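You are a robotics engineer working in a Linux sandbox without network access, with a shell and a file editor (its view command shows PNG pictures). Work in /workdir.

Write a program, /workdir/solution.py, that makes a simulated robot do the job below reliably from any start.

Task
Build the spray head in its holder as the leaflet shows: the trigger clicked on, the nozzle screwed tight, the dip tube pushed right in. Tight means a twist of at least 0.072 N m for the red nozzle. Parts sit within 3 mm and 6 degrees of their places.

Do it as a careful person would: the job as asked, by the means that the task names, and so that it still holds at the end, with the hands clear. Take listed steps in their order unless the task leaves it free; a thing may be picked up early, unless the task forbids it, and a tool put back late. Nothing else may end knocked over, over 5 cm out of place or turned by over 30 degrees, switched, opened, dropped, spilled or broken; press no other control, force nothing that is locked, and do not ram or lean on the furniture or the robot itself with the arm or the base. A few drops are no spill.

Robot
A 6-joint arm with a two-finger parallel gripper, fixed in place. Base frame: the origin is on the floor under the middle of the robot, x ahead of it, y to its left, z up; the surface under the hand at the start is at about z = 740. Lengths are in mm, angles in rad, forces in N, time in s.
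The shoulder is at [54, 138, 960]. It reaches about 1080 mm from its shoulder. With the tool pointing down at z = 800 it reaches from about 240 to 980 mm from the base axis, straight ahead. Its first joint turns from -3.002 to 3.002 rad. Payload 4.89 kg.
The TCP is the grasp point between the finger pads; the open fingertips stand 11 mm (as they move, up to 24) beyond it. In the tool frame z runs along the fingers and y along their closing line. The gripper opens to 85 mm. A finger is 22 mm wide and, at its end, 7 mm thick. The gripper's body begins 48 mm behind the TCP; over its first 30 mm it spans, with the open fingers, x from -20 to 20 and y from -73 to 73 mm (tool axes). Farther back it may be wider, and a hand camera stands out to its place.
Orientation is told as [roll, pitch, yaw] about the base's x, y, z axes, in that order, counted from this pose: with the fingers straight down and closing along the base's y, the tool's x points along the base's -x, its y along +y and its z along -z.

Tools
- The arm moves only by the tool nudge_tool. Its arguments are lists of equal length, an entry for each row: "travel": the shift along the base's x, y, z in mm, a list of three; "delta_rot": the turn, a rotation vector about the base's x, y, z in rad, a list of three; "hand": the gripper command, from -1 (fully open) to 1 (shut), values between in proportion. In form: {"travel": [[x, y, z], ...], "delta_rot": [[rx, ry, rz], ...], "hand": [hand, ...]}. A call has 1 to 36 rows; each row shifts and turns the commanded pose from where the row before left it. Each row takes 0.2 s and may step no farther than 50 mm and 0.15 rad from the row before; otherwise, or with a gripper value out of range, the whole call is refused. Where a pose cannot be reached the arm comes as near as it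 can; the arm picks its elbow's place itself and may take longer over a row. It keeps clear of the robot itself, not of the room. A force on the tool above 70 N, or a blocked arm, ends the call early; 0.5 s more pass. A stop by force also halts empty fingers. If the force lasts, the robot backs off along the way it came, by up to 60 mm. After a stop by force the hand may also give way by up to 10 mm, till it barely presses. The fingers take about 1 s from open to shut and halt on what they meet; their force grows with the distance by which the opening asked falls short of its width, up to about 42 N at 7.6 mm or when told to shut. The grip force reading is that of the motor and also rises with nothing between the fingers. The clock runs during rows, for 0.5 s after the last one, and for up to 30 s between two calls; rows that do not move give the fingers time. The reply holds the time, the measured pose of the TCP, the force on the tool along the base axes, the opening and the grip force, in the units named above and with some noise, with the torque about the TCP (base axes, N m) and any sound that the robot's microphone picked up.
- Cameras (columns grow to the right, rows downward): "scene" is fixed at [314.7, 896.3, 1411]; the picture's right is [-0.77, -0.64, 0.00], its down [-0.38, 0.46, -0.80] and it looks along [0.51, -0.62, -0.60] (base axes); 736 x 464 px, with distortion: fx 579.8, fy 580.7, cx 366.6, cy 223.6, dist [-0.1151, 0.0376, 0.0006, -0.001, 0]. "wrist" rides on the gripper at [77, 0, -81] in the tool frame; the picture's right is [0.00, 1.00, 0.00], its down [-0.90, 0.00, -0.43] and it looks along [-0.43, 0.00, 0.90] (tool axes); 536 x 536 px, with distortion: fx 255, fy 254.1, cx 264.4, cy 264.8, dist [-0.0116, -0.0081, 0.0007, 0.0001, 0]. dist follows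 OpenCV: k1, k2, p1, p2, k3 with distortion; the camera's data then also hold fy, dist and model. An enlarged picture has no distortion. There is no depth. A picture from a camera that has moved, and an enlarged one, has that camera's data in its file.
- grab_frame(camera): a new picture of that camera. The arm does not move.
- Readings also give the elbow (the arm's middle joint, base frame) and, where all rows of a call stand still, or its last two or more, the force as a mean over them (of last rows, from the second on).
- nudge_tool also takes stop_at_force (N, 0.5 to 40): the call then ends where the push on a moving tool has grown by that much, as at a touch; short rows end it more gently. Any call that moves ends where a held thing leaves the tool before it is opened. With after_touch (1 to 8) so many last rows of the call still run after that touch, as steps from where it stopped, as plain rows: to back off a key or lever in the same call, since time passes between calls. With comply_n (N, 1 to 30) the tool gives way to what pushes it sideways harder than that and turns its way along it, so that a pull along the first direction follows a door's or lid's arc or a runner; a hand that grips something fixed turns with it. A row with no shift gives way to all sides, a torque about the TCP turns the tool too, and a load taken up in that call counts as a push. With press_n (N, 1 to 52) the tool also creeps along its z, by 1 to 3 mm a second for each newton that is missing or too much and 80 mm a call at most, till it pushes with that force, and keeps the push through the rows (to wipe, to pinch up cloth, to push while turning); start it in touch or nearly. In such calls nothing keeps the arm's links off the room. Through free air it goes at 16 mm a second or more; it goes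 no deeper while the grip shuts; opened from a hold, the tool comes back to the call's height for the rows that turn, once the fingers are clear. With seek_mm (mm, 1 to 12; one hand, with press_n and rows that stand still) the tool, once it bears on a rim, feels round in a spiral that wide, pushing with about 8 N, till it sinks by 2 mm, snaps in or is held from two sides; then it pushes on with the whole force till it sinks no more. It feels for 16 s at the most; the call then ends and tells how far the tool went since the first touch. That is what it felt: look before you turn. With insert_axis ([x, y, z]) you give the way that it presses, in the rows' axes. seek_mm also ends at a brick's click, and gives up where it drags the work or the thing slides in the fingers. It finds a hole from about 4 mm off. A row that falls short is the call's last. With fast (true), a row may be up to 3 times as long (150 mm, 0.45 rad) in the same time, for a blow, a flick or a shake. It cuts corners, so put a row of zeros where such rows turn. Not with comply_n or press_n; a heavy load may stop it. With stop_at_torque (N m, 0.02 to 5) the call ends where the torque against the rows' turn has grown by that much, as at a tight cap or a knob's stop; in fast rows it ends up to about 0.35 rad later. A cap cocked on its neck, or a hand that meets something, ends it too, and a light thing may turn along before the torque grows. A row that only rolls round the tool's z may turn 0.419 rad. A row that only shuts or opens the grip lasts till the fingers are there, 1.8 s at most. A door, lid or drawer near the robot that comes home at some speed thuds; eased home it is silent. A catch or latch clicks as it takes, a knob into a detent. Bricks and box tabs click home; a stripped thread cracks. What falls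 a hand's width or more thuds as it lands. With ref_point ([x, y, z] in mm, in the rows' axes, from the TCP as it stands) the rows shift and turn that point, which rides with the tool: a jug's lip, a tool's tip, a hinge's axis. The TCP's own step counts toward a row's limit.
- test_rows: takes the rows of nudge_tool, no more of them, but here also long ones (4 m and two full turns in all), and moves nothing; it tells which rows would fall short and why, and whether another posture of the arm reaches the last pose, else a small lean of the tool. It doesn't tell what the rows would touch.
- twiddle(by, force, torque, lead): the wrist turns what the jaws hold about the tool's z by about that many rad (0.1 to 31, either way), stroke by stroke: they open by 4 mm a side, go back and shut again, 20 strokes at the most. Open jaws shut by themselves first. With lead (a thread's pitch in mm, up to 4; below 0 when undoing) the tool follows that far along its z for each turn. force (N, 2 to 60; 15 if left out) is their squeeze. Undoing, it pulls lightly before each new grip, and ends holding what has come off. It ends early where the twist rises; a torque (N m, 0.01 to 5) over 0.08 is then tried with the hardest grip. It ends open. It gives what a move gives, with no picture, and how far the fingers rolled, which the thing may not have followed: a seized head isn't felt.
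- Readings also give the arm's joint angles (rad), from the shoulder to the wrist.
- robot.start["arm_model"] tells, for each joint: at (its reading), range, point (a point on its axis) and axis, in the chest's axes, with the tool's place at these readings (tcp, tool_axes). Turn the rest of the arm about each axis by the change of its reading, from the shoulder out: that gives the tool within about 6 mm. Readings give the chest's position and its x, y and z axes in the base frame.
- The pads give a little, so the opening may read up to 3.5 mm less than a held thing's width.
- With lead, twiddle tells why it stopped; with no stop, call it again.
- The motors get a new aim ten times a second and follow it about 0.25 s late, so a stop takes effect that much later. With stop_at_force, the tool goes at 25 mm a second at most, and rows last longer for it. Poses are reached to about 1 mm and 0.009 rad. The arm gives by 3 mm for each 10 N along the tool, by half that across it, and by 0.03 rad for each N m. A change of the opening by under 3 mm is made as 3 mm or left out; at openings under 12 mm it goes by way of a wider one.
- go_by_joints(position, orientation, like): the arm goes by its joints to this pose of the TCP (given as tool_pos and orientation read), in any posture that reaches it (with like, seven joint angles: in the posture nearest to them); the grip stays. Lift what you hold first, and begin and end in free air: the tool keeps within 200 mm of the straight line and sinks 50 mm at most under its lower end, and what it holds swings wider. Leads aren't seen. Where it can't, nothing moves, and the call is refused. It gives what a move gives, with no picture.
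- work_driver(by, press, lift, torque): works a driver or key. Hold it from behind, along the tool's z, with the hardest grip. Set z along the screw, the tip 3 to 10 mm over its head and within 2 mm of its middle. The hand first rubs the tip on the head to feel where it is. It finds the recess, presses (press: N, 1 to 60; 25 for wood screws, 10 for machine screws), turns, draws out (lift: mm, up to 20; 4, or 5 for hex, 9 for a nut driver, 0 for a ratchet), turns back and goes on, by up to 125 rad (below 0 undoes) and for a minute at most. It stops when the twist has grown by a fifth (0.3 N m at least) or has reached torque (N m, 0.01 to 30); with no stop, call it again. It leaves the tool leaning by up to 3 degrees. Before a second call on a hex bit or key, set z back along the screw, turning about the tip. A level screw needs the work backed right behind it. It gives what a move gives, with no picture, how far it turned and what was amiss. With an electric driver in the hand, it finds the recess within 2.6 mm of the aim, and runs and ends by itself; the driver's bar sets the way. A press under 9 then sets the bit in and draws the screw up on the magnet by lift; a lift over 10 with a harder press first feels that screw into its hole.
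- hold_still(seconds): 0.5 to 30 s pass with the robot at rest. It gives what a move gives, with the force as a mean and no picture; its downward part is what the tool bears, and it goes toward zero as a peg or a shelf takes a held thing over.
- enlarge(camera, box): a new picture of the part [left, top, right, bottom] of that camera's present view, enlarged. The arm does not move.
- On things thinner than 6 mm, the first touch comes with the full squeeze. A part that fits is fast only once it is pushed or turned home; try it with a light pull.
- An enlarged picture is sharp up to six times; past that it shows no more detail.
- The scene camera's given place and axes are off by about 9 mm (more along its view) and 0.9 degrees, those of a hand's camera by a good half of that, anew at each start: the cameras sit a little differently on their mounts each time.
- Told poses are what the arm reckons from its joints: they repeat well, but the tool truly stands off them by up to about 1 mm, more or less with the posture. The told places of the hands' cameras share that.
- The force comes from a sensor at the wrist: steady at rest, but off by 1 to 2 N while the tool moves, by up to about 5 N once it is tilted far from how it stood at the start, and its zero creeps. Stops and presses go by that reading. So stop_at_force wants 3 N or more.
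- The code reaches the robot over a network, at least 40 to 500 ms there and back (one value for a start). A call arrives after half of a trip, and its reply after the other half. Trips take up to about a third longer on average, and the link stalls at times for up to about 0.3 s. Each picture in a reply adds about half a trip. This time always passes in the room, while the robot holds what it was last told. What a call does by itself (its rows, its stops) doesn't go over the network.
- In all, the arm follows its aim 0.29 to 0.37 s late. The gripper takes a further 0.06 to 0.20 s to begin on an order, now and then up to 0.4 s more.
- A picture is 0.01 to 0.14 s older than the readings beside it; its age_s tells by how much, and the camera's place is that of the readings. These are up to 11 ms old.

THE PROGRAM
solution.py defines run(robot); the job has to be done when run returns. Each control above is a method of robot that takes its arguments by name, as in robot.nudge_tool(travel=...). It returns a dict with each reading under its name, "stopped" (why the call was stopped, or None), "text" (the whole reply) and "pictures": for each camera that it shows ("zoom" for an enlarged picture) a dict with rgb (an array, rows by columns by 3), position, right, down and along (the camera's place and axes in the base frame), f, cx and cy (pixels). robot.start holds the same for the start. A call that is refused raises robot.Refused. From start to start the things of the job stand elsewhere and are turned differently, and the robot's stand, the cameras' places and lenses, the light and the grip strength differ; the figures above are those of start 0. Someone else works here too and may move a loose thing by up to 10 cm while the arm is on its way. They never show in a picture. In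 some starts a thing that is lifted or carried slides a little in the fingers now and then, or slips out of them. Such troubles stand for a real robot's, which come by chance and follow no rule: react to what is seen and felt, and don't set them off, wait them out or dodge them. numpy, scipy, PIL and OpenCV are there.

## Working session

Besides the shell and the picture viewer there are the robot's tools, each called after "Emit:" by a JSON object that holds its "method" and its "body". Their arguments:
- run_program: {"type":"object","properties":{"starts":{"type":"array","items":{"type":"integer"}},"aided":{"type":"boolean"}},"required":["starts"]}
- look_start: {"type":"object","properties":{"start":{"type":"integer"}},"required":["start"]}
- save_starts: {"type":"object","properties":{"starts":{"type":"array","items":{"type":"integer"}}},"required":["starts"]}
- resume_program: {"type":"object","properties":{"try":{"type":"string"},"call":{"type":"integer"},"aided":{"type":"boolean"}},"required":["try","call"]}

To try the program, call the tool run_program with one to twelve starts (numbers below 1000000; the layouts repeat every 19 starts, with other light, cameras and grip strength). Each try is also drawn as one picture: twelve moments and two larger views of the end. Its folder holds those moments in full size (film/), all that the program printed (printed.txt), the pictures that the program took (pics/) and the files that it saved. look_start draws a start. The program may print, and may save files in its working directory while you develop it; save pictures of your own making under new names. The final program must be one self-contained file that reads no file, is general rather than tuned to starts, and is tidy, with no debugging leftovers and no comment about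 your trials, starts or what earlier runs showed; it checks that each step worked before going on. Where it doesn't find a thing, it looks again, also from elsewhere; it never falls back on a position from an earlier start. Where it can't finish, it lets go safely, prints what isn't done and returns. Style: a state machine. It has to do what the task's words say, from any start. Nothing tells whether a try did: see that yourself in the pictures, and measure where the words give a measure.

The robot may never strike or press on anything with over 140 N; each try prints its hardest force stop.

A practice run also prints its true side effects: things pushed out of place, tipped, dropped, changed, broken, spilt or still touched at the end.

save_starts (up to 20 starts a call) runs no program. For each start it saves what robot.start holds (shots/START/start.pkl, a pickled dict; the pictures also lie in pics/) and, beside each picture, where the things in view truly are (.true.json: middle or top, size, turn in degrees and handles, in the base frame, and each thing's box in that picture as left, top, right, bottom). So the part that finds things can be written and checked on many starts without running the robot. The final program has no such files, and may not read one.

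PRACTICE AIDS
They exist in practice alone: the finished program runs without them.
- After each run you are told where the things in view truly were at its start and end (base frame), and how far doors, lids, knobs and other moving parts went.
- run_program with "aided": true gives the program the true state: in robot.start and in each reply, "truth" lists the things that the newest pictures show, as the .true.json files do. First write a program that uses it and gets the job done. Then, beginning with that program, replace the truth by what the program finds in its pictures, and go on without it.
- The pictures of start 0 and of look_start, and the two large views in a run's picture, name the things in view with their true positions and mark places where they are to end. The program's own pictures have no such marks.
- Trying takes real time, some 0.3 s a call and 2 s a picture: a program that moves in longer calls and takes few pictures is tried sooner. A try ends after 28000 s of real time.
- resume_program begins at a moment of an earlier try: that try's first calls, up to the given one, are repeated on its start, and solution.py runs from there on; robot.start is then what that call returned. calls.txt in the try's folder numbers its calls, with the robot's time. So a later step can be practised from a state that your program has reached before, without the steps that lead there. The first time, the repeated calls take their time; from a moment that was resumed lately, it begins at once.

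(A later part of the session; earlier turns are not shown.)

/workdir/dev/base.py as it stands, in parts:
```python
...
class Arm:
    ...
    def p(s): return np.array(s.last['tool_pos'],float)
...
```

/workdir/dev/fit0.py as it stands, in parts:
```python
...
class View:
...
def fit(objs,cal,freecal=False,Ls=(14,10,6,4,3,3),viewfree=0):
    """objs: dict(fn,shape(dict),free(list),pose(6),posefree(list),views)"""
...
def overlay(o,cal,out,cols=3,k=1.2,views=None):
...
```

View /tmp/a.png

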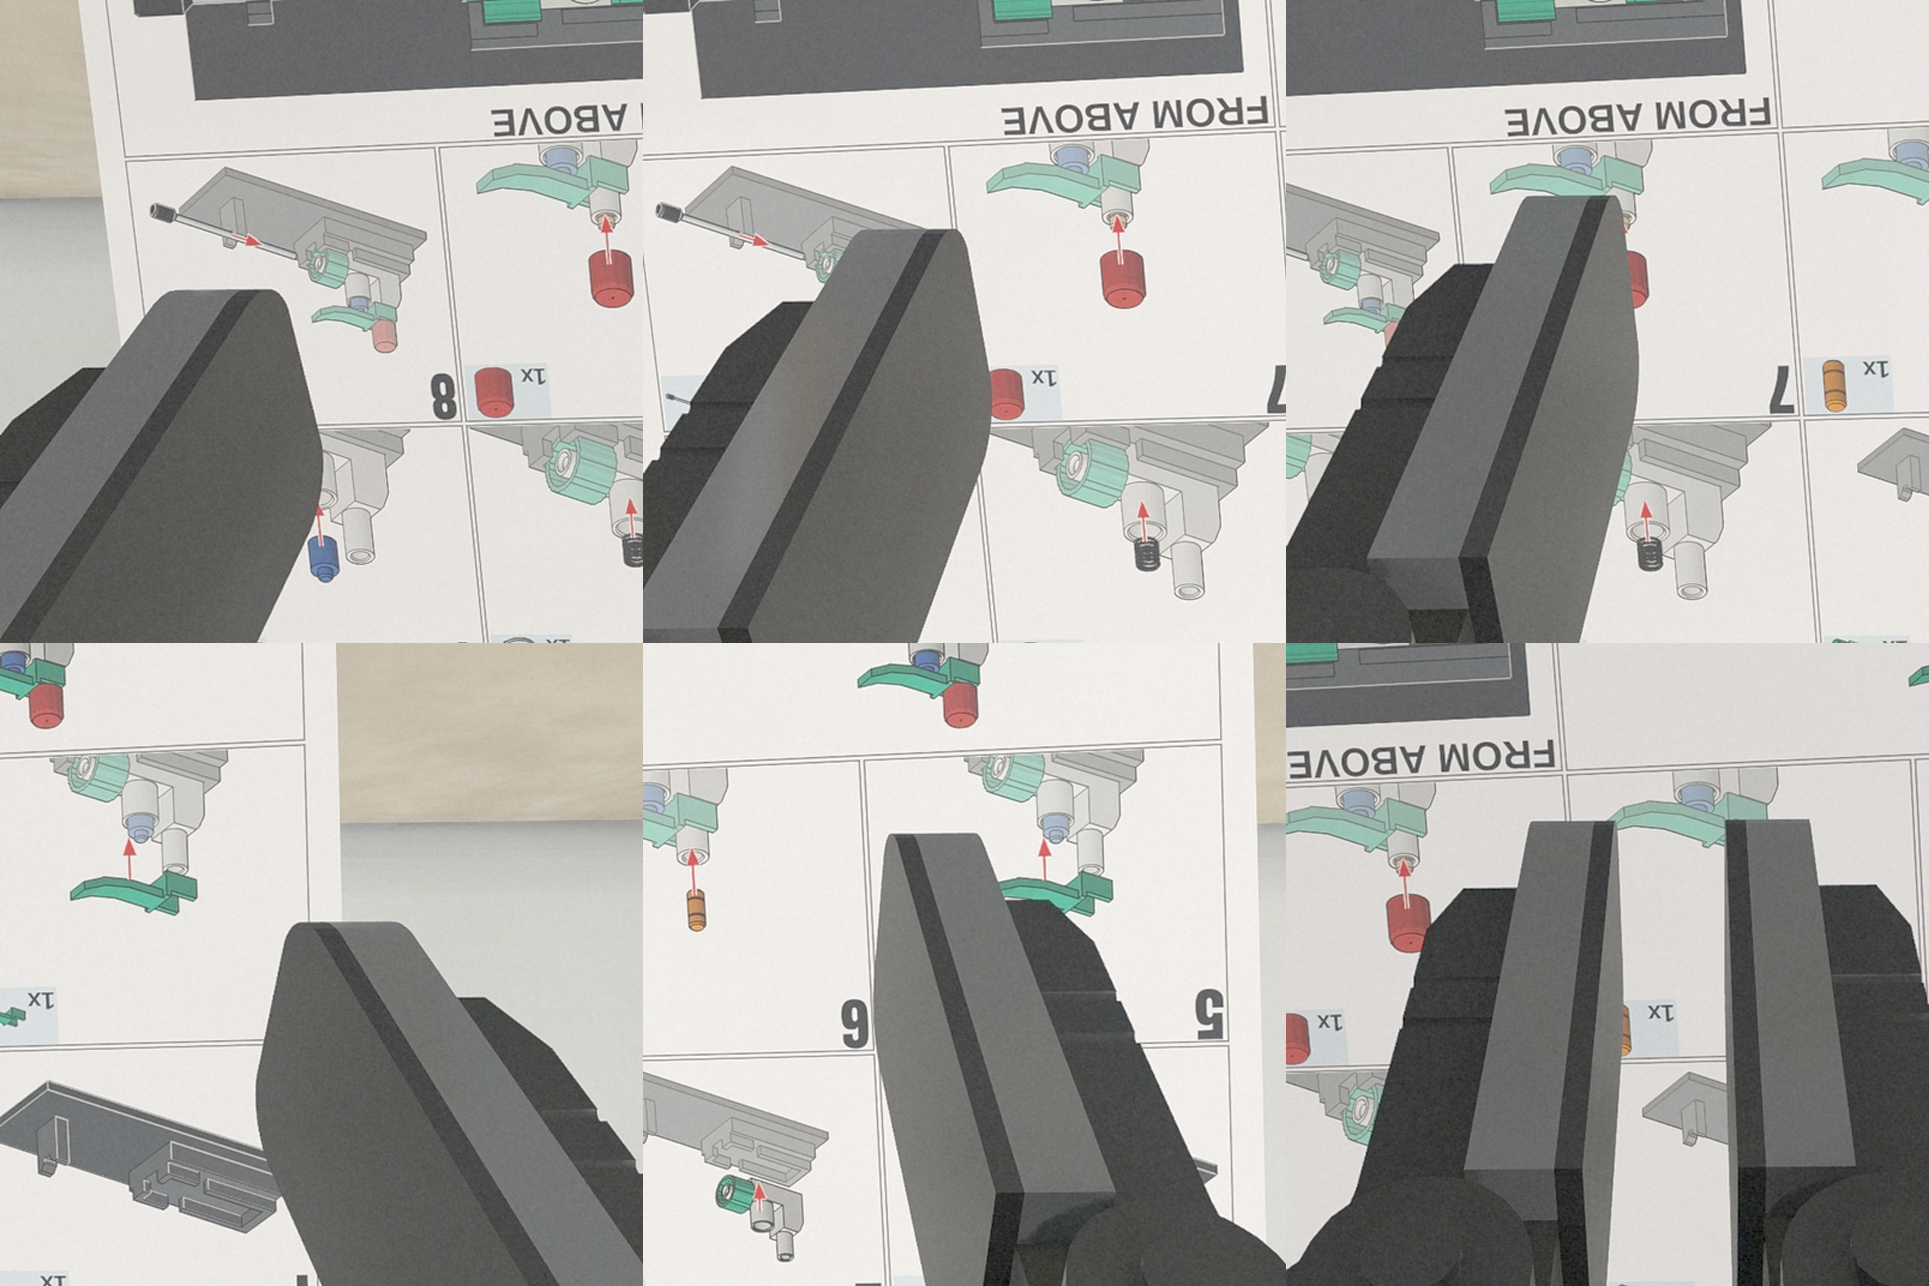

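```bash
cd /workdir; cat > dev/m6.py <<'E'
import sys;sys.path.insert(0,'dev')
from fit0 import *
L=pickle.load(open('runs/004_start6/log.pkl','rb'))
s=0.4302;c=np.sqrt(1-s*s);A=np.array([[0,1,0],[-c,0,-s],[-s,0,c]]).T
cal=np.array([ 2.2298,-0.4498,11.0521,0.0018,0.0056,0.009])
def tip(w): return 24-57.15+np.sqrt(57.15**2-(w/2-6.1)**2)
O=[]
def pads(w,dz,dw,hx,r,ln,t1,t2,dx):
    z=tip(w)+dz;a=np.linspace(0,np.pi/2,7)
    xz=[(sx*(hx-r+r*np.cos(q))+dx,z-r+r*np.sin(q)) for sx in(-1,1) for q in a]+[(-hx+dx,z-ln),(hx+dx,z-ln)]
    return [np.array([[x,sy*(w/2+dw+y),zz] for x,zz in xz for y in ys]) for sy in(-1,1) for ys in((0,t1),(t1,t2))]
for i in range(10,20,2):
    vs=[View(L[i]),View(L[i+1])]
    for v in vs: v.C0=np.array([77,0,-80.6]);v.A0=A
    w=float(L[i]['tag'].split()[1])
    O.append(dict(fn=pads,shape=dict(w=w,dz=0,dw=0,hx=11,r=5,ln=37.5,t1=1.5,t2=7.3,dx=0),free=[],pose=np.zeros(6),posefree=[],views=vs))
cal=fit(O,cal,freecal=True,Ls=(16,12,8,6))
for o in O: o['free']=['dz','dw','r','ln','t1','t2']
cal=fit(O,cal,Ls=(8,6,4,3))
for o in O: o['free']=['dz','dw']
for o in O: o['shape'].update({k:np.median([p['shape'][k] for p in O]) for k in ['r','ln','t1','t2']})
cal=fit(O,cal,freecal=True,Ls=(4,3))
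ims=[]
for o in O[:3]:
    for v in o['views']: v.rgb=(255*(v.rgb/255.)**0.55).astype(np.uint8)
    overlay(o,cal,'/tmp/t.png',cols=1,k=1);ims.append(cv2.imread('/tmp/t.png'))
cv2.imwrite('/tmp/a.png',np.hstack(ims))
E
python3 dev/m6.py
```

```text
median 0.643 cal [ 2.4345 -0.4576 11.4815  0.0025  0.0047  0.0074]
pads [0. 0. 0.] [0. 0. 0.] {'w': 85.1, 'dz': 0.0, 'dw': 0.0, 'hx': 11.0, 'r': 5.0, 'ln': 37.5, 't1': 1.5, 't2': 7.3, 'dx': 0.0}
pads [0. 0. 0.] [0. 0. 0.] {'w': 64.4, 'dz': 0.0, 'dw': 0.0, 'hx': 11.0, 'r': 5.0, 'ln': 37.5, 't1': 1.5, 't2': 7.3, 'dx': 0.0}
pads [0. 0. 0.] [0. 0. 0.] {'w': 42.5, 'dz': 0.0, 'dw': 0.0, 'hx': 11.0, 'r': 5.0, 'ln': 37.5, 't1': 1.5, 't2': 7.3, 'dx': 0.0}
pads [0. 0. 0.] [0. 0. 0.] {'w': 21.2, 'dz': 0.0, 'dw': 0.0, 'hx': 11.0, 'r': 5.0, 'ln': 37.5, 't1': 1.5, 't2': 7.3, 'dx': 0.0}
pads [0. 0. 0.] [0. 0. 0.] {'w': 8.8, 'dz': 0.0, 'dw': 0.0, 'hx': 11.0, 'r': 5.0, 'ln': 37.5, 't1': 1.5, 't2': 7.3, 'dx': 0.0}
median 0.096 cal [ 2.4345 -0.4576 11.4815  0.0025  0.0047  0.0074]
pads [0. 0. 0.] [0. 0. 0.] {'w': 85.1, 'dz': -0.3, 'dw': 0.04, 'hx': 11.0, 'r': 4.84, 'ln': 37.19, 't1': 1.57, 't2': 6.58, 'dx': 0.0}
pads [0. 0. 0.] [0. 0. 0.] {'w': 64.4, 'dz': -0.15, 'dw': -0.09, 'hx': 11.0, 'r': 4.83, 'ln': 37.44, 't1': 1.57, 't2': 7.33, 'dx': 0.0}
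pads [0. 0. 0.] [0. 0. 0.] {'w': 42.5, 'dz': -0.08, 'dw': -0.11, 'hx': 11.0, 'r': 4.89, 'ln': 37.45, 't1': 1.56, 't2': 7.39, 'dx': 0.0}
pads [0. 0. 0.] [0. 0. 0.] {'w': 21.2, 'dz': -0.08, 'dw': 0.06, 'hx': 11.0, 'r': 4.86, 'ln': 37.42, 't1': 1.57, 't2': 7.23, 'dx': 0.0}
pads [0. 0. 0.] [0. 0. 0.] {'w': 8.8, 'dz': -0.2, 'dw': -0.07, 'hx': 11.0, 'r': 4.61, 'ln': 37.26, 't1': 1.57, 't2': 7.27, 'dx': 0.0}
median 0.078 cal [ 2.4278 -0.6271 11.372   0.001   0.0049  0.0075]
pads [0. 0. 0.] [0. 0. 0.] {'w': 85.1, 'dz': -0.32, 'dw': 0.11, 'hx': 11.0, 'r': 4.84, 'ln': 37.42, 't1': 1.57, 't2': 7.27, 'dx': 0.0}
pads [0. 0. 0.] [0. 0. 0.] {'w': 64.4, 'dz': -0.18, 'dw': -0.04, 'hx': 11.0, 'r': 4.84, 'ln': 37.42, 't1': 1.57, 't2': 7.27, 'dx': 0.0}
pads [0. 0. 0.] [0. 0. 0.] {'w': 42.5, 'dz': -0.13, 'dw': -0.08, 'hx': 11.0, 'r': 4.84, 'ln': 37.42, 't1': 1.57, 't2': 7.27, 'dx': 0.0}
pads [0. 0. 0.] [0. 0. 0.] {'w': 21.2, 'dz': -0.1, 'dw': 0.07, 'hx': 11.0, 'r': 4.84, 'ln': 37.42, 't1': 1.57, 't2': 7.27, 'dx': 0.0}
pads [0. 0. 0.] [0. 0. 0.] {'w': 8.8, 'dz': -0.05, 'dw': -0.06, 'hx': 11.0, 'r': 4.84, 'ln': 37.42, 't1': 1.57, 't2': 7.27, 'dx': 0.0}
```

View /tmp/a.png

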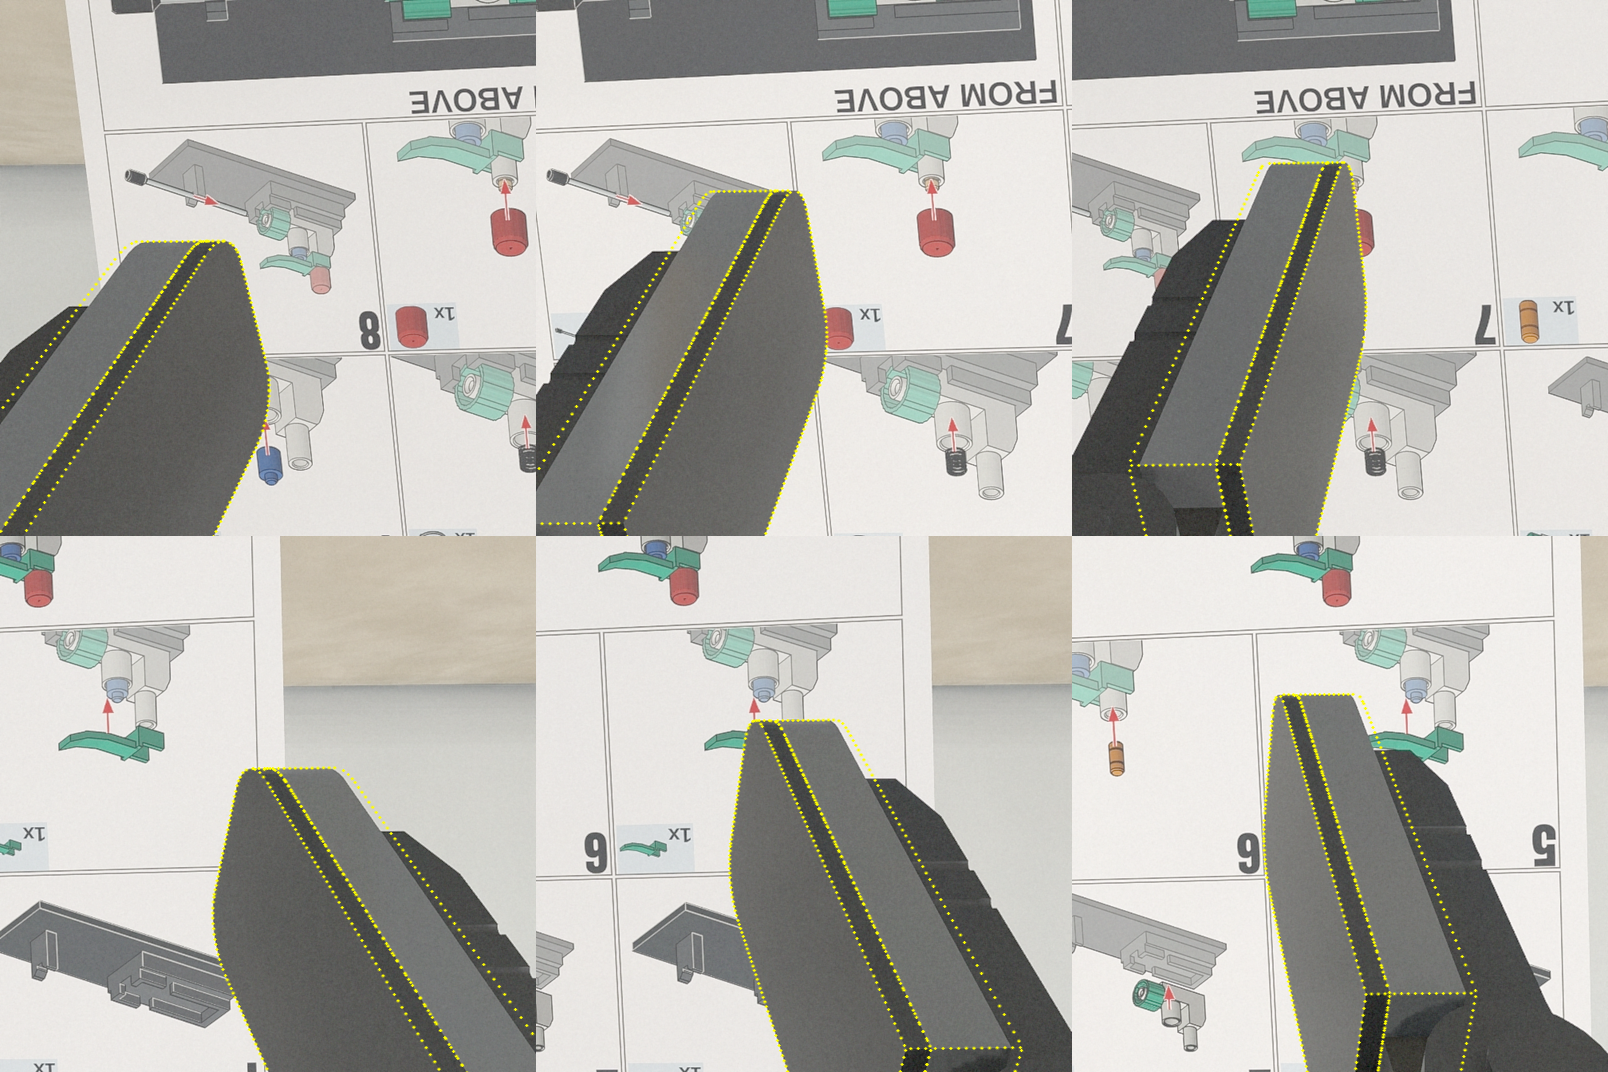

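```bash
cd /workdir; python3 - <<'E'
import pickle,cv2,numpy as np,json
ims=[]
for s in range(19):
    d=pickle.load(open(f'shots/{s}/start.pkl','rb'));p=d['pictures']['scene']
    K=np.array([[p['f'],0,p['cx']],[0,p['fy'],p['cy']],[0,0,1]]);A=np.array([p['right'],p['down'],p['along']])
    X,Y=np.mgrid[200:1200:4,-300:1000:4];P=np.c_[X.ravel(),Y.ravel(),np.full(X.size,749.)]
    q=(P-p['position'])@A.T
    uv=cv2.projectPoints(q,np.zeros(3),np.zeros(3),K,p['dist'])[0].reshape(*X.shape,2).astype(np.float32)
    o=cv2.remap(p['rgb'],uv[...,0],uv[...,1],cv2.INTER_LINEAR)
    l=np.log(cv2.GaussianBlur(o,(0,0),1).astype(float)+8);b=l[...,2]-l[...,0]
    m=cv2.morphologyEx((b>0.22).astype(np.uint8),cv2.MORPH_OPEN,np.ones((5,5)))
    n,lab,st,ce=cv2.connectedComponentsWithStats(m);k=1+st[1:,4].argmax()
    r=cv2.minAreaRect(cv2.findNonZero((lab==k).astype(np.uint8)))
    print(s,np.median(o[lab==k],0),np.median(b[lab==k]).round(2),(200+4*r[0][1],-300+4*r[0][0]),np.round(r[1])*4,round(r[2]))
    cv2.polylines(o,[cv2.boxPoints(r).astype(int)],True,(255,255,0));ims.append(o)
ims.append(ims[0]*0)
cv2.imwrite('/tmp/a.png',np.vstack([np.hstack(ims[i:i+5]) for i in range(0,20,5)])[...,::-1])
E
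```

```text
0 [ 58.  83. 107.] 0.55 (728.0, 374.0) [272. 620.] 90
1 [ 64.  83. 101.] 0.41 (634.0, 288.0) [284. 632.] 90
2 [ 75.  93. 107.] 0.32 (748.0, 315.9998779296875) [608. 280.] 0
3 [49. 63. 74.] 0.36 (571.7741394042969, 324.9735107421875) [260. 608.] 89
4 [74. 87. 97.] 0.24 (602.0, 476.0) [196. 416.] 90
5 [58. 75. 80.] 0.26 (515.6000366210938, 566.7999877929688) [ 88. 140.] 15
6 [ 72.  95. 113.] 0.4 (597.9627685546875, 347.35528564453125) [264. 656.] 89
7 [ 80.  98. 118.] 0.35 (766.0, 386.0) [260. 628.] 90
8 [60. 73. 82.] 0.27 (676.0, 288.0) [256. 616.] 90
9 [53. 67. 79.] 0.34 (662.8699951171875, 323.45550537109375) [260. 600.] 89
10 [62. 78. 93.] 0.37 (578.0, 338.0) [252. 580.] 90
11 [63. 79. 92.] 0.34 (629.0746459960938, 246.32159423828125) [608. 260.] 2
12 [70. 85. 98.] 0.29 (720.03125, 326.24951171875) [620. 260.] 1
13 [58. 77. 95.] 0.44 (562.7274169921875, 364.0145263671875) [612. 264.] 1
14 [ 73.  88. 102.] 0.3 (732.0, 356.0) [280. 608.] 90
15 [63. 76. 85.] 0.27 (631.1390991210938, 367.28582763671875) [616. 256.] 2
16 [63. 77. 87.] 0.28 (603.8453979492188, 238.90771484375) [584. 252.] 3
17 [53. 69. 84.] 0.39 (722.0, 378.0) [260. 620.] 90
18 [59. 78. 96.] 0.43 (634.0, 308.0) [284. 600.] 90
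```

View /tmp/a.png

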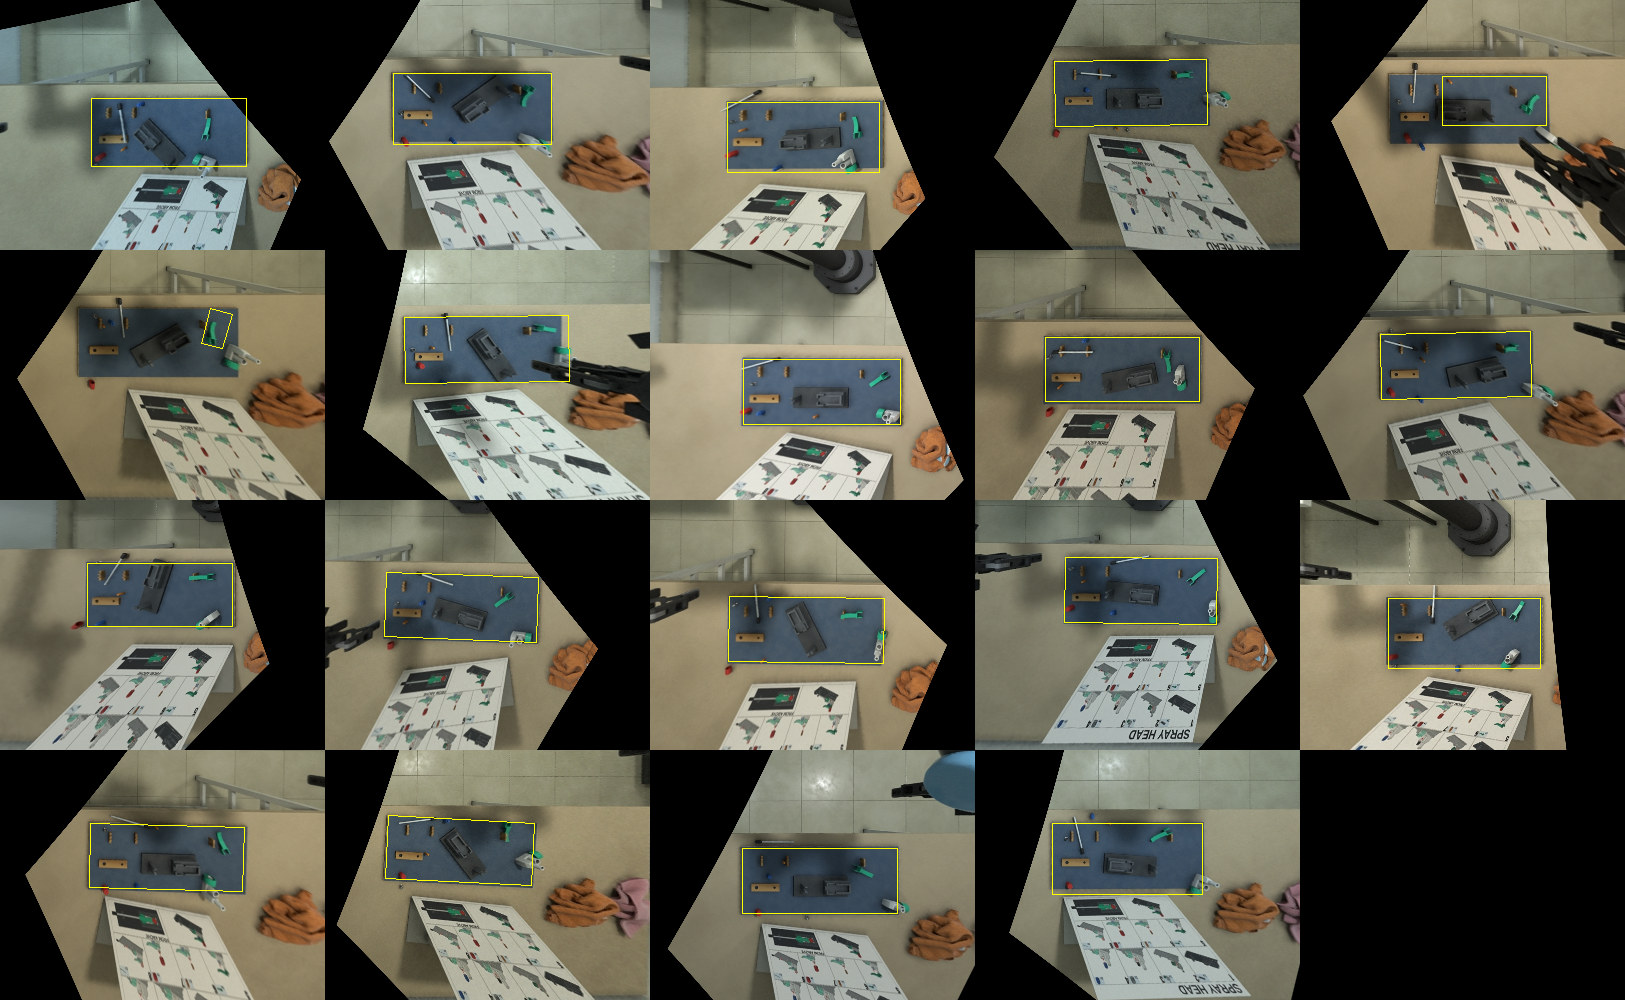

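```bash
cd /workdir; mkdir -p src; cat > src/a_geom.py <<'E'
"""Builds the spray head in its holder, step by step as the leaflet shows.

Parts are found by colour and then located by fitting their outlines to enlarged
pictures of the wrist camera. A state machine (Job) picks, fits and checks one
part after the other. Lengths are in mm, poses are 4 x 4 matrices in the base frame.
"""
from collections import namedtuple

import cv2
import numpy as np
from numpy.linalg import inv, norm
from scipy.spatial import ConvexHull
from scipy.spatial.transform import Rotation

UP = np.array([0.0, 0.0, 1.0])
TABLE_Z = 740.0
BOARD_Z = TABLE_Z + 8.7


class Setback(Exception):
    """A step did not go as planned; the state machine looks again and retries."""


# ---------------------------------------------------------------- geometry

def shift(*offset):
    T = np.eye(4)
    T[:3, 3] = offset
    return T


def turn(*rotvec):
    T = np.eye(4)
    T[:3, :3] = cv2.Rodrigues(np.array(rotvec, float))[0]
    return T


def apply(T, points):
    return np.asarray(points, float) @ T[:3, :3].T + T[:3, 3]


def rotvec(T):
    return Rotation.from_matrix(T[:3, :3]).as_rotvec()


def unit(v):
    return v / norm(v, axis=-1, keepdims=True)


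def wrap(angle):
    return (angle + np.pi) % (2 * np.pi) - np.pi


def heading(v):
    return np.arctan2(v[1], v[0])


def angle_between(a, b):
    return np.arccos(np.clip(unit(a) @ unit(b), -1, 1))


def placed(point, yaw=0.0, pitch=0.0):
    return shift(*point) @ turn(0, 0, yaw) @ turn(0, pitch, 0)


def hand_at(point, yaw=0.0, lean=0.0):
    """Hand pose. The camera looks along yaw; with lean > 0 the fingers point that way too."""
    return placed(point, yaw, np.pi - lean)


# ---------------------------------------------------------------- shapes

def block(x, y, z, bevel=0.0):
    """Corner points of a box, with rounded edges if bevel is given."""
    rounding = unit(np.array([(1, 0, 0), (0, 1, 0), (0, 0, 1), (1, 1, 0), (1, 0, 1), (0, 1, 1.0)])) - 1
    return np.unique([np.array([cx, cy, cz]) + bevel * r * (sx, sy, sz)
                      for sx, cx in zip((-1, 1), sorted(x))
                      for sy, cy in zip((-1, 1), sorted(y))
                      for sz, cz in zip((-1, 1), sorted(z)) for r in rounding], axis=0)


def lathe(profile, frame=np.eye(4), sides=40):
    """Points of a round solid about the frame's z, from (radius, height) pairs."""
    a = np.arange(sides) * 2 * np.pi / sides
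    return apply(frame, np.concatenate([np.c_[r * np.cos(a), r * np.sin(a), 0 * a + z] for r, z in profile]))


def prism(outline, y):
    return np.array([(x, side, z) for x, z in outline for side in y], float)


class Shape:
    """A union of convex solids, with rings (the rims of bores) drawn on it."""

    def __init__(self, solids, rings=()):
        edges, self.planes, skin = [], [], []
        for points in solids:
            hull = ConvexHull(points)
            normals = hull.equations[:, :3]
            for face, (corners, neighbours) in enumerate(zip(hull.simplices, hull.neighbors)):
                for k, other in enumerate(neighbours):
                    if other > face and normals[face] @ normals[other] < 0.99999:
                        edges.append((points[corners[k - 1]], points[corners[k - 2]], normals[face], normals[other]))
            self.planes.append(np.unique(hull.equations.round(4), axis=0))
            skin += [self._cover(points[corners]) for corners in hull.simplices]
        for radius, frame in rings:
            ring = lathe([(radius, 0)], frame)
            edges += [(a, b, frame[:3, 2], frame[:3, 2]) for a, b in zip(ring, np.roll(ring, 1, 0))]
        self.a, self.b, self.left, self.right = np.array(edges).transpose(1, 0, 2)
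        fold = (self.left * self.right).sum(1)
        self.sharp = (fold < np.cos(np.radians(38))) | (fold > 0.999999)
        self.solids = solids
        self.corners = np.concatenate(solids)
        self.middle = (self.corners.min(0) + self.corners.max(0)) / 2
        self.radius = norm(self.corners - self.middle, axis=1).max()
        skin = np.concatenate(skin)
        cell = max(1.5, self.radius / 40)
        self.skin = skin[np.unique(np.round(skin / cell), axis=0, return_index=True)[1]]

    @staticmethod
    def _cover(triangle):
        n = int(min(40, norm(triangle - np.roll(triangle, 1, 0), axis=1).max() / 2 + 1))
        i, j = np.triu_indices(n + 1)
        return np.c_[i, j - i, n - j] @ triangle / n

    def hides(self, points, eye, margin=-0.12):
        """Which of the points this shape hides from the eye (all in the shape's frame)."""
        hidden = np.zeros(len(points), bool)
        for planes in self.planes:
            rate = (eye - points) @ planes[:, :3].T
            meet = (margin - points @ planes[:, :3].T - planes[:, 3]) / np.where(rate == 0, 1e-12, rate)
            hidden |= np.where(rate < 0, meet, 0).max(1, initial=0) < np.where(rate >= 0, meet, 1).min(1, initial=1)
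        return hidden

    def edges(self, eye, step):
        """Points, step apart, on the edges seen from the eye, and the edges' directions."""
        left = ((eye - self.a) * self.left).sum(1) > 0
        right = ((eye - self.a) * self.right).sum(1) > 0
        shown = (left != right) | (left & right & self.sharp)
        a, along = self.a[shown], (self.b - self.a)[shown]
        length = norm(np.cross(along, unit(eye - a)), axis=1)
        ends = np.cumsum(length)
        marks = np.arange(step / 2, length.sum(), step)
        k = np.searchsorted(ends, marks)
        points = a[k] + along[k] * (1 - (ends[k] - marks) / length[k])[:, None]
        seen = ~self.hides(points, eye)
        return points[seen], unit(along[k])[seen]


def mirrored(points):
    return [points, points * (1, -1, 1)]


def tip_reach(width):
    """How far the fingertips stand beyond the TCP at this opening."""
    return np.sqrt(57.15 ** 2 - (width / 2 - 6.1) ** 2) - 33.3


def pads(width):
    tip, arc = tip_reach(width), np.linspace(0, np.pi / 2, 7)
    outline = [(side * (6.1 + 4.9 * np.cos(a)), tip - 4.9 + 4.9 * np.sin(a)) for side in (-1, 1) for a in arc]
    outline += [(-11, tip - 37.4), (11, tip - 37.4)]
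    half = width / 2
    return Shape(mirrored(prism(outline, (half, half + 1.56))) + mirrored(prism(outline, (half + 1.56, half + 6.55))))


# Places in the pump body's frame: z runs up the barrel, x toward the collar.
BARREL_TOP = shift(0, 0, 72)
CYLINDER_TOP = shift(24, 0, 44)
COLLAR = shift(42, 0, 16.5) @ turn(0, np.pi / 2, 0)
SOCKET = COLLAR @ shift(0, 0, 20)
BODY_IN_HOLDER = shift(-77, 0, 24)

SHAPES = {
    "holder": Shape(
        [block((-105, 105), (-40, 40), (0, 8), 1.3), block((-98.8, -7), (-26.2, 26.2), (5, 24), 1.3),
         block((-98.8, -91.5), (-18.2, 18.2), (22, 34), 1), block((70, 80), (-12, 12), (6, 37.5))]
        + mirrored(block((-91.5, -43), (12.5, 18.2), (22, 34), 1))
        + mirrored(block((-32.7, -12.4), (17.1, 22.1), (22, 34), 1))
        + mirrored(block((-12.4, -7), (8, 22.1), (22, 34), 1))
        + mirrored(prism([(12, 36), (12, 45.8), (8, 45.8), (3.5, 40.5), (3.5, 36)], (70, 80))[:, [1, 0, 2]])),
    "body": Shape(
        [lathe([(7.5, 43), (7.5, 72)]), lathe([(10.8, -27), (10.8, 0)], CYLINDER_TOP),
         block((-14, 42), (-12, 12), (0, 18), 2), lathe([(16.45, 0), (16.45, 22)], COLLAR),
         np.r_[block((-14, 8.2), (-12, 12), (2, 35), 1.5), block((-10.2, 8.2), (-12, 12), (35, 44.3), 1.5)]],
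        [(5.25, BARREL_TOP), (8.9, CYLINDER_TOP)]),
    "spring": Shape([lathe([(5.6, 0), (5.6, 13.6)])]),
    "piston": Shape([lathe([(7.6, 0), (7.6, 18)]), lathe([(4, 17), (4, 22.6), (3, 23.6)])]),
    "trigger": Shape(
        mirrored(block((-18.5, 1), (8, 11.6), (0, 13.2), 0.7))
        + [block((0, 3), (-11.55, 11.55), (2, 17.3), 0.7),
           prism([(1, 17.2), (27.7, 17.6), (28.1, 12.3), (1, 12)], (-7.5, 7.5)),
           prism([(27.7, 17.6), (45.6, 22.4), (47.3, 17.4), (28.1, 12.3)], (-7.5, 7.5)),
           prism([(45.6, 22.4), (60.1, 30), (60.5, 26.4), (47.3, 17.4)], (-7.5, 7.5))]),
    "pin": Shape([lathe([(3.2, 0), (4, 0.9), (4, 19.1), (3.2, 20)])]),
    "nozzle": Shape([lathe([(10.5, 0), (10.5, 19.2), (9, 22)])]),
    "tube": Shape([lathe([(3, 0), (3, 130)]), lathe([(4, 127), (6.45, 131), (6.45, 150), (5.2, 152)])]),
}
E
cat > src/b_fit.py <<'E'


# ---------------------------------------------------------------- pictures and outline fitting

CAMERA_ON_HAND = shift(77, 0, -80.6) @ turn(0, -np.arcsin(0.4302), 0) @ turn(0, 0, np.pi / 2)
Fit = namedtuple("Fit", "pose support")


def camera_pose(picture):
    u, _, vt = np.linalg.svd(np.array([picture["right"], picture["down"], picture["along"]]).T)
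    T = shift(*picture["position"])
    T[:3, :3] = u @ vt
    return T


class View:
    """An enlarged picture of the wrist camera, which sits at mount in the hand's frame."""

    def __init__(self, picture, mount, hand=None):
        self.picture, self.mount = picture, mount
        self.hand = camera_pose(picture) @ inv(CAMERA_ON_HAND) if hand is None else hand
        self.camera = self.hand @ mount
        self.eye = self.camera[:3, 3]
        self.rgb = np.asarray(picture["rgb"])
        self.f, self.centre = picture["f"], np.array([picture["cx"], picture["cy"]])
        self.size = np.array(self.rgb.shape[1::-1])
        self.tones = cv2.GaussianBlur(np.sqrt(self.rgb.astype(np.float32) + 4), (0, 0), 0.9)
        self.blockers = []

    def from_hand(self):
        """The same picture, with the hand's frame in place of the base frame."""
        return View(self.picture, self.mount, np.eye(4))

    def project(self, points):
        q = (np.asarray(points) - self.eye) @ self.camera[:3, :3]
        return self.centre + self.f * q[..., :2] / np.maximum(q[..., 2:], 1)

    def shows(self, pixels, border=3):
        return ((pixels > border) & (pixels < self.size - 1 - border)).all(-1)

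    def on_level(self, pixels, z):
        """The points at height z that these pixels show."""
        flat = (np.asarray(pixels, float) - self.centre) / self.f
        rays = flat @ self.camera[:3, :2].T + self.camera[:3, 2]
        return self.eye + rays * (z - self.eye[2]) / rays[..., 2:]

    def scale(self, point):
        """Pixels per mm at a point."""
        return self.f / ((point - self.eye) @ self.camera[:3, 2])

    def edges(self, shape, pose, count):
        """About count visible edge points of a shape: places, pixels and normals in the picture."""
        eye = apply(inv(pose), self.eye)
        points, along = shape.edges(eye, max(14 * shape.radius / count, 3 / self.scale(apply(pose, shape.middle))))
        points, along = apply(pose, points), along @ pose[:3, :3].T
        pixels = self.project(points)
        keep = self.shows(pixels)
        for other, where in self.blockers:
            keep[keep] = ~other.hides(apply(inv(where), points[keep]), apply(inv(where), self.eye), 0.15)
        normals = unit(self.project(points + 0.01 * along) - pixels + 1e-9)[:, ::-1] * (1, -1)
        return points[keep], pixels[keep], normals[keep]

    def edge_strength(self, blur):
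        """Saturated edge strength for each of eight directions, spread over blur pixels."""
        smooth = cv2.GaussianBlur(self.tones, (0, 0), max(0.5, blur / 2))
        gx, gy = (cv2.Sobel(smooth, -1, *order, scale=max(1, blur / 2) / 4) for order in ((1, 0), (0, 1)))
        xx, xy, yy = (gx * gx).sum(2), (gx * gy).sum(2), (gy * gy).sum(2)
        maps = []
        for a in np.arange(8) * np.pi / 8:
            c, s = np.float32([np.cos(a), np.sin(a)])
            across, lengthwise = c * c * xx + 2 * c * s * xy + s * s * yy, s * s * xx - 2 * c * s * xy + c * c * yy
            g = np.sqrt(np.maximum(across - 2 * lengthwise, 0))
            maps.append(cv2.GaussianBlur(g / (g + 0.35), (0, 0), max(0.5, blur / 3)))
        return np.array(maps)

    def nearest_edges(self, pixels, normals, reach):
        """For each pixel: the offset along its normal to the likeliest edge, and that edge's weight."""
        steps = np.arange(-reach - 1.5, reach + 1.6, 0.5)
        profile = 0
        for side in (-1.5, 0, 1.5):
            line = (pixels + side * normals[:, ::-1] * (1, -1))[:, None] + steps[:, None] * normals[:, None]
            profile = profile + cv2.remap(self.tones, line.astype(np.float32), None, cv2.INTER_CUBIC,
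                                          borderMode=cv2.BORDER_REPLICATE) / 3
        slope = norm(profile[:, 2:] - profile[:, :-2], axis=2)
        before, here, after, steps = slope[:, :-2], slope[:, 1:-1], slope[:, 2:], steps[2:-2]
        peak = (here >= before) & (here > after)
        best = np.where(peak, np.minimum(here, 0.8) * np.exp(-0.5 * (steps / (0.6 * reach)) ** 2), 0).argmax(1)
        before, here, after, peak = (m[np.arange(len(best)), best] for m in (before, here, after, peak))
        offset = steps[best] + peak * 0.25 * (before - after) / np.minimum(before - 2 * here + after, -1e-6)
        return offset, peak * np.clip((here - 0.07) / 0.25, 0, 1)


def nudged(pose, pivot, change):
    return shift(*(pivot + change[:3])) @ turn(*change[3:]) @ shift(*-pivot) @ pose


def pixel_motion(view, points, pivot):
    """How the pixels of points move with each of the six pose changes: (n, 2, 6)."""
    moves = [np.broadcast_to(axis, points.shape) for axis in np.eye(3)]
    moves += [np.cross(axis, points - pivot) for axis in np.eye(3)]
    return np.stack([view.project(points + 1e-3 * m) - view.project(points) for m in moves], -1) * 1e3


def search(shots, pose, spread, rounds=3):
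    """The pose, within about spread (three shifts, three turns), whose edges match the pictures best."""
    spread, random = np.array(spread, float), np.random.default_rng(0)
    for _ in range(rounds):
        pivot = apply(pose, shots[0][1].middle)
        changes = np.r_[np.zeros((1, 6)), random.uniform(-1, 1, (3000, 6)) * spread]
        scores = np.zeros(len(changes))
        for view, shape in shots:
            points, pixels, normals = view.edges(shape, pose, 160)
            if len(points) == 0:
                continue
            maps = view.edge_strength(np.clip(spread[:3].max() * view.scale(pivot) / 6, 1, 10))
            bins = np.round(np.arctan2(normals[:, 1], normals[:, 0]) * 8 / np.pi).astype(int) % 8
            moved = np.round(pixels[..., None] + pixel_motion(view, points, pivot) @ changes.T).astype(int)
            u, v = moved[:, 0].clip(0, view.size[0] - 1), moved[:, 1].clip(0, view.size[1] - 1)
            scores += maps[bins[:, None], v, u].sum(0)
        pose = nudged(pose, pivot, changes[scores.argmax()])
        spread = spread * 0.4
    return pose


def refine(shots, pose, spread, reaches=(7, 5, 3, 2.5), count=450):
    """Least-squares fit of the edges, held to the first pose by spread; support is the share that match."""
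    stiffness = np.diag(1 / np.maximum(spread, 1e-5) ** 2) * 30
    total, support = np.zeros(6), 0.0
    for reach in reaches:
        pivot, rows = apply(pose, shots[0][1].middle), []
        for view, shape in shots:
            points, pixels, normals = view.edges(shape, pose, count)
            if len(points):
                slopes = (pixel_motion(view, points, pivot) * normals[..., None]).sum(1)
                rows.append(np.c_[(slopes, *view.nearest_edges(pixels, normals, reach))])
        if not rows:
            return Fit(pose, 0.0)
        rows = np.concatenate(rows)
        slopes, offsets, weights, change = rows[:, :6], rows[:, 6], rows[:, 7], np.zeros(6)
        for width in np.array([0.8, 0.5, 0.4, 0.3, 0.3, 0.3]) * reach:
            robust = weights / (1 + ((offsets - slopes @ change) / width) ** 2)
            change = np.linalg.solve(slopes.T * robust @ slopes + stiffness,
                                     slopes.T * robust @ offsets - stiffness @ total)
        pose, total = nudged(pose, pivot, change), total + change
        support = np.mean(np.minimum(2 * weights, 1) * (abs(offsets - slopes @ change) < 1.5))
    return Fit(pose, support)


def locate(shots, pose, spread):
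    """Search, then refine. shots are (view, shape) pairs that share the pose."""
    return refine(shots, search(shots, pose, spread), np.array(spread, float))
E
cat > src/d_arm.py <<'E'


# ---------------------------------------------------------------- the arm

def hand_command(width):
    return float(np.clip(1 - width / 42.6, -1, 1))


def posture(hand):
    """Base angle, stretch (shoulder to wrist) and wrist roll that give a hand pose."""
    axis = hand[:3, 2]
    wrist = hand[:3, 3] - 242.2 * axis - (60, 0, 960)
    base = heading(wrist) - np.arcsin(134 / max(norm(wrist[:2]), 135))
    side = np.array([-np.sin(base), np.cos(base), 0])
    knuckle = unit(np.cross(side, axis))
    level = np.cross(axis, knuckle)
    roll = np.arctan2(np.cross(level, hand[:3, 1]) @ axis, level @ hand[:3, 1])
    return base, norm(wrist + 99.7 * knuckle - 134 * side), roll


def reachable(hand, roll_limit=2.98):
    base, stretch, roll = posture(hand)
    sideways = hand[:3, 2] @ (-np.sin(base), np.cos(base), 0)
    return 270 < stretch < 810 and abs(roll) < roll_limit and abs(sideways) < 0.88


def split(hand):
    """A hand's orientation as a swing of its axis from straight down and a yaw inside the wrist's range."""
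    axis = hand[:3, 2]
    swing = np.cross(-UP, axis)
    swing *= angle_between(-UP, axis) / max(norm(swing), 1e-9)
    base, _, roll = posture(hand)
    yaw = heading(-(turn(*-swing) @ hand)[:3, 0])
    return np.r_[hand[:3, 3], swing, base - roll + wrap(yaw - base + roll)]


def between(start, goal, step, turn_step=0.13):
    """Poses from start (left out) to goal, along a straight line."""
    a, b = split(start), split(goal)
    n = int(np.ceil(max(norm(b[:3] - a[:3]) / step, (norm(b[3:6] - a[3:6]) + abs(b[6] - a[6])) / turn_step, 1)))
    return [shift(*s[:3]) @ turn(*s[3:6]) @ hand_at((0, 0, 0), s[6]) for s in np.linspace(a, b, n + 1)[1:]]


class Arm:
    """Moves in absolute poses, the grip, and the wrist camera."""

    def __init__(self, robot):
        self.robot = robot
        self.reading = robot.start
        self.aim = self.pose
        self.command = hand_command(self.width)
        self.mount = CAMERA_ON_HAND

    @property
    def pose(self):
        T = shift(*self.reading["tool_pos"])
        T[:3, :3] = Rotation.from_euler("xyz", self.reading["orientation"]).as_matrix()
        return T @ hand_at((0, 0, 0))

    @property
    def width(self):
        return self.reading["width"]

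    @property
    def force(self):
        return np.array(self.reading["wrist_force"])

    def follow(self, poses, **options):
        """Runs through the poses, one a row. Returns why the arm stopped early, or None."""
        for first in range(0, len(poses), 36):
            part = [self.aim] + poses[first:first + 36]
            self.reading = self.robot.nudge_tool(
                travel=[(b - a)[:3, 3].tolist() for a, b in zip(part, part[1:])],
                delta_rot=[rotvec(b @ inv(a)).tolist() for a, b in zip(part, part[1:])],
                hand=[self.command] * (len(part) - 1), **options)
            if self.reading["stopped"]:
                self.aim = self.pose
                return self.reading["stopped"]
            self.aim = part[-1]
        return None

    def move(self, *goals, step=40.0):
        """Moves through free air, and makes sure that the hand got there."""
        poses = [self.aim]
        for goal in goals:
            poses += between(poses[-1], goal, step)
        stopped = self.follow(poses[1:] + [poses[-1]])
        if stopped or norm((self.pose - goals[-1])[:3, 3]) > 4:
            self.aim = self.pose
            raise Setback(f"a move fell short ({stopped})")

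    def feel(self, goal, force, step=1.0):
        """Moves slowly until the goal or a touch. Returns whether it touched."""
        return self.follow(between(self.aim, goal, step), stop_at_force=force) is not None

    def set_grip(self, width):
        self.command = hand_command(width)
        self.follow([self.aim])

    def look(self, point, radius):
        """An enlarged picture of a ball round a point."""
        q = apply(inv(self.pose @ self.mount), point)
        lens = self.robot.start["pictures"]["wrist"]
        size = np.array(lens["rgb"].shape[1::-1])
        half = np.clip(lens["f"] * radius * norm(q) / q[2] ** 2, size.min() / 12, size.min() / 2)
        middle = np.clip(lens["f"] * q[:2] / q[2] + (lens["cx"], lens["cy"]), half, size - half)
        box = [int(round(edge)) for edge in (*(middle - half), *(middle + half))]
        return View(self.robot.enlarge(camera="wrist", box=box)["pictures"]["zoom"], self.mount)
E
cat > dev/rec.py <<'E'


# ---- development wrapper (not part of the final program)
import pickle as _pickle, time as _time
class _Rec:
    def __init__(s,robot):
        s._r=robot; s.start=robot.start; s.Refused=robot.Refused; s.log=[('start',{},s._plain(robot.start))]; s.n=0
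    def _plain(s,r):
        d={k:v for k,v in r.items() if k!='pictures'}
        d['pictures']={c:dict(p) for c,p in r['pictures'].items()}
        return d
    def __getattr__(s,name):
        def call(**k):
            r=getattr(s._r,name)(**k); s.n+=1
            s.log.append((name,k,s._plain(r)))
            return r
        return call
    def note(s,tag,**k): s.log.append(('note',dict(tag=tag,**k),None))
    def save(s):
        import cv2
        for _,_,r in s.log:
            for p in (r or {}).get('pictures',{}).values(): p['rgb']=None if _ !='start' and False else p['rgb']
        _pickle.dump(s.log,open('log.pkl','wb'))
E
cat > dev/e4.py <<'E'

def find_board(picture):
    X,Y=np.mgrid[150:1200:5,-500:1100:5]
    q=apply(inv(camera_pose(picture)),np.c_[X.ravel(),Y.ravel(),np.full(X.size,BOARD_Z)])
    K=np.array([[picture['f'],0,picture['cx']],[0,picture['fy'],picture['cy']],[0,0,1]])
    uv=cv2.projectPoints(q,np.zeros(3),np.zeros(3),K,np.array(picture['dist']))[0].reshape(*X.shape,2).astype(np.float32)
    o=cv2.remap(picture['rgb'],uv,None,cv2.INTER_LINEAR);seen=o.any(2)
    l=np.log(cv2.GaussianBlur(o,(0,0),1)+8.);b=l[...,2]-l[...,0]
    m=np.where(seen,np.clip((b-np.median(b[seen])-0.25)*10,-1,1),0)
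    s=cv2.blur(m,(124,54));i=np.unravel_index(s.argmax(),s.shape)
    return np.array([X[i],Y[i],BOARD_Z]),s.max()

def run(robot):
    robot=_Rec(robot); arm=Arm(robot)
    c,s=find_board(robot.start['pictures']['scene']);print(c,s)
    def vp(P,d):
        for tilt in np.radians(np.arange(6,60,3)):
            for yaw in (0,0.3,0.6):
                lean=max(0,tilt-0.3);off=tilt-lean
                H=hand_at((0,0,0),yaw,lean);H[:3,3]=P-apply(H,np.array([77,0,-80.6])+d*np.array([-np.sin(off),0,np.cos(off)]))
                if reachable(H): return H
    first=True
    for dx,dy in [(-100,-240),(90,-240),(90,0),(-100,0),(-100,240),(90,240)]:
        P=c+[dx,dy,0];H=vp(P,320);arm.move(H)
        print(np.round(posture(arm.pose),3),arm.reading['joint angles'])
        robot.note('tile');arm.look(P,150)
        if dy==0 and dx<0:
            for w in (70,30):
                arm.set_grip(w);robot.note('finger',w=arm.width);arm.look(apply(arm.pose,(5,0,5)),w/2+22)
            arm.set_grip(85.2)
            robot.note('scene');q=apply(inv(camera_pose(robot.start['pictures']['scene'])),apply(arm.pose,(0,0,-90)));u=366+580*q[0]/q[2];v=224+580*q[1]/q[2]
            if 0<u<736 and 0<v<464: robot.enlarge(camera='scene',box=[int(max(0,u-200)),int(max(0,v-150)),int(min(736,u+200)),int(min(464,v+150))])
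    robot.save()
E
cat src/a_geom.py src/b_fit.py src/d_arm.py dev/rec.py dev/e4.py > solution.py; python3 -c "
import time;t=time.time()
import solution as s;print(time.time()-t,{k:len(v.skin) for k,v in s.SHAPES.items()});print(s.CAMERA_ON_HAND.round(3))
print(s.posture(s.hand_at((538.8,154.2,1027.5))))"
```

```text
1.1594626903533936 {'holder': 5555, 'body': 7021, 'spring': 314, 'piston': 690, 'trigger': 2135, 'pin': 302, 'nozzle': 832, 'tube': 828}
[[  0.     -0.903  -0.43   77.   ]
 [  1.      0.      0.      0.   ]
 [  0.     -0.43    0.903 -80.6  ]
 [  0.      0.      0.      1.   ]]
(np.float64(0.04191817475214832), np.float64(494.2144332695981), np.float64(0.041918174752148325))
```

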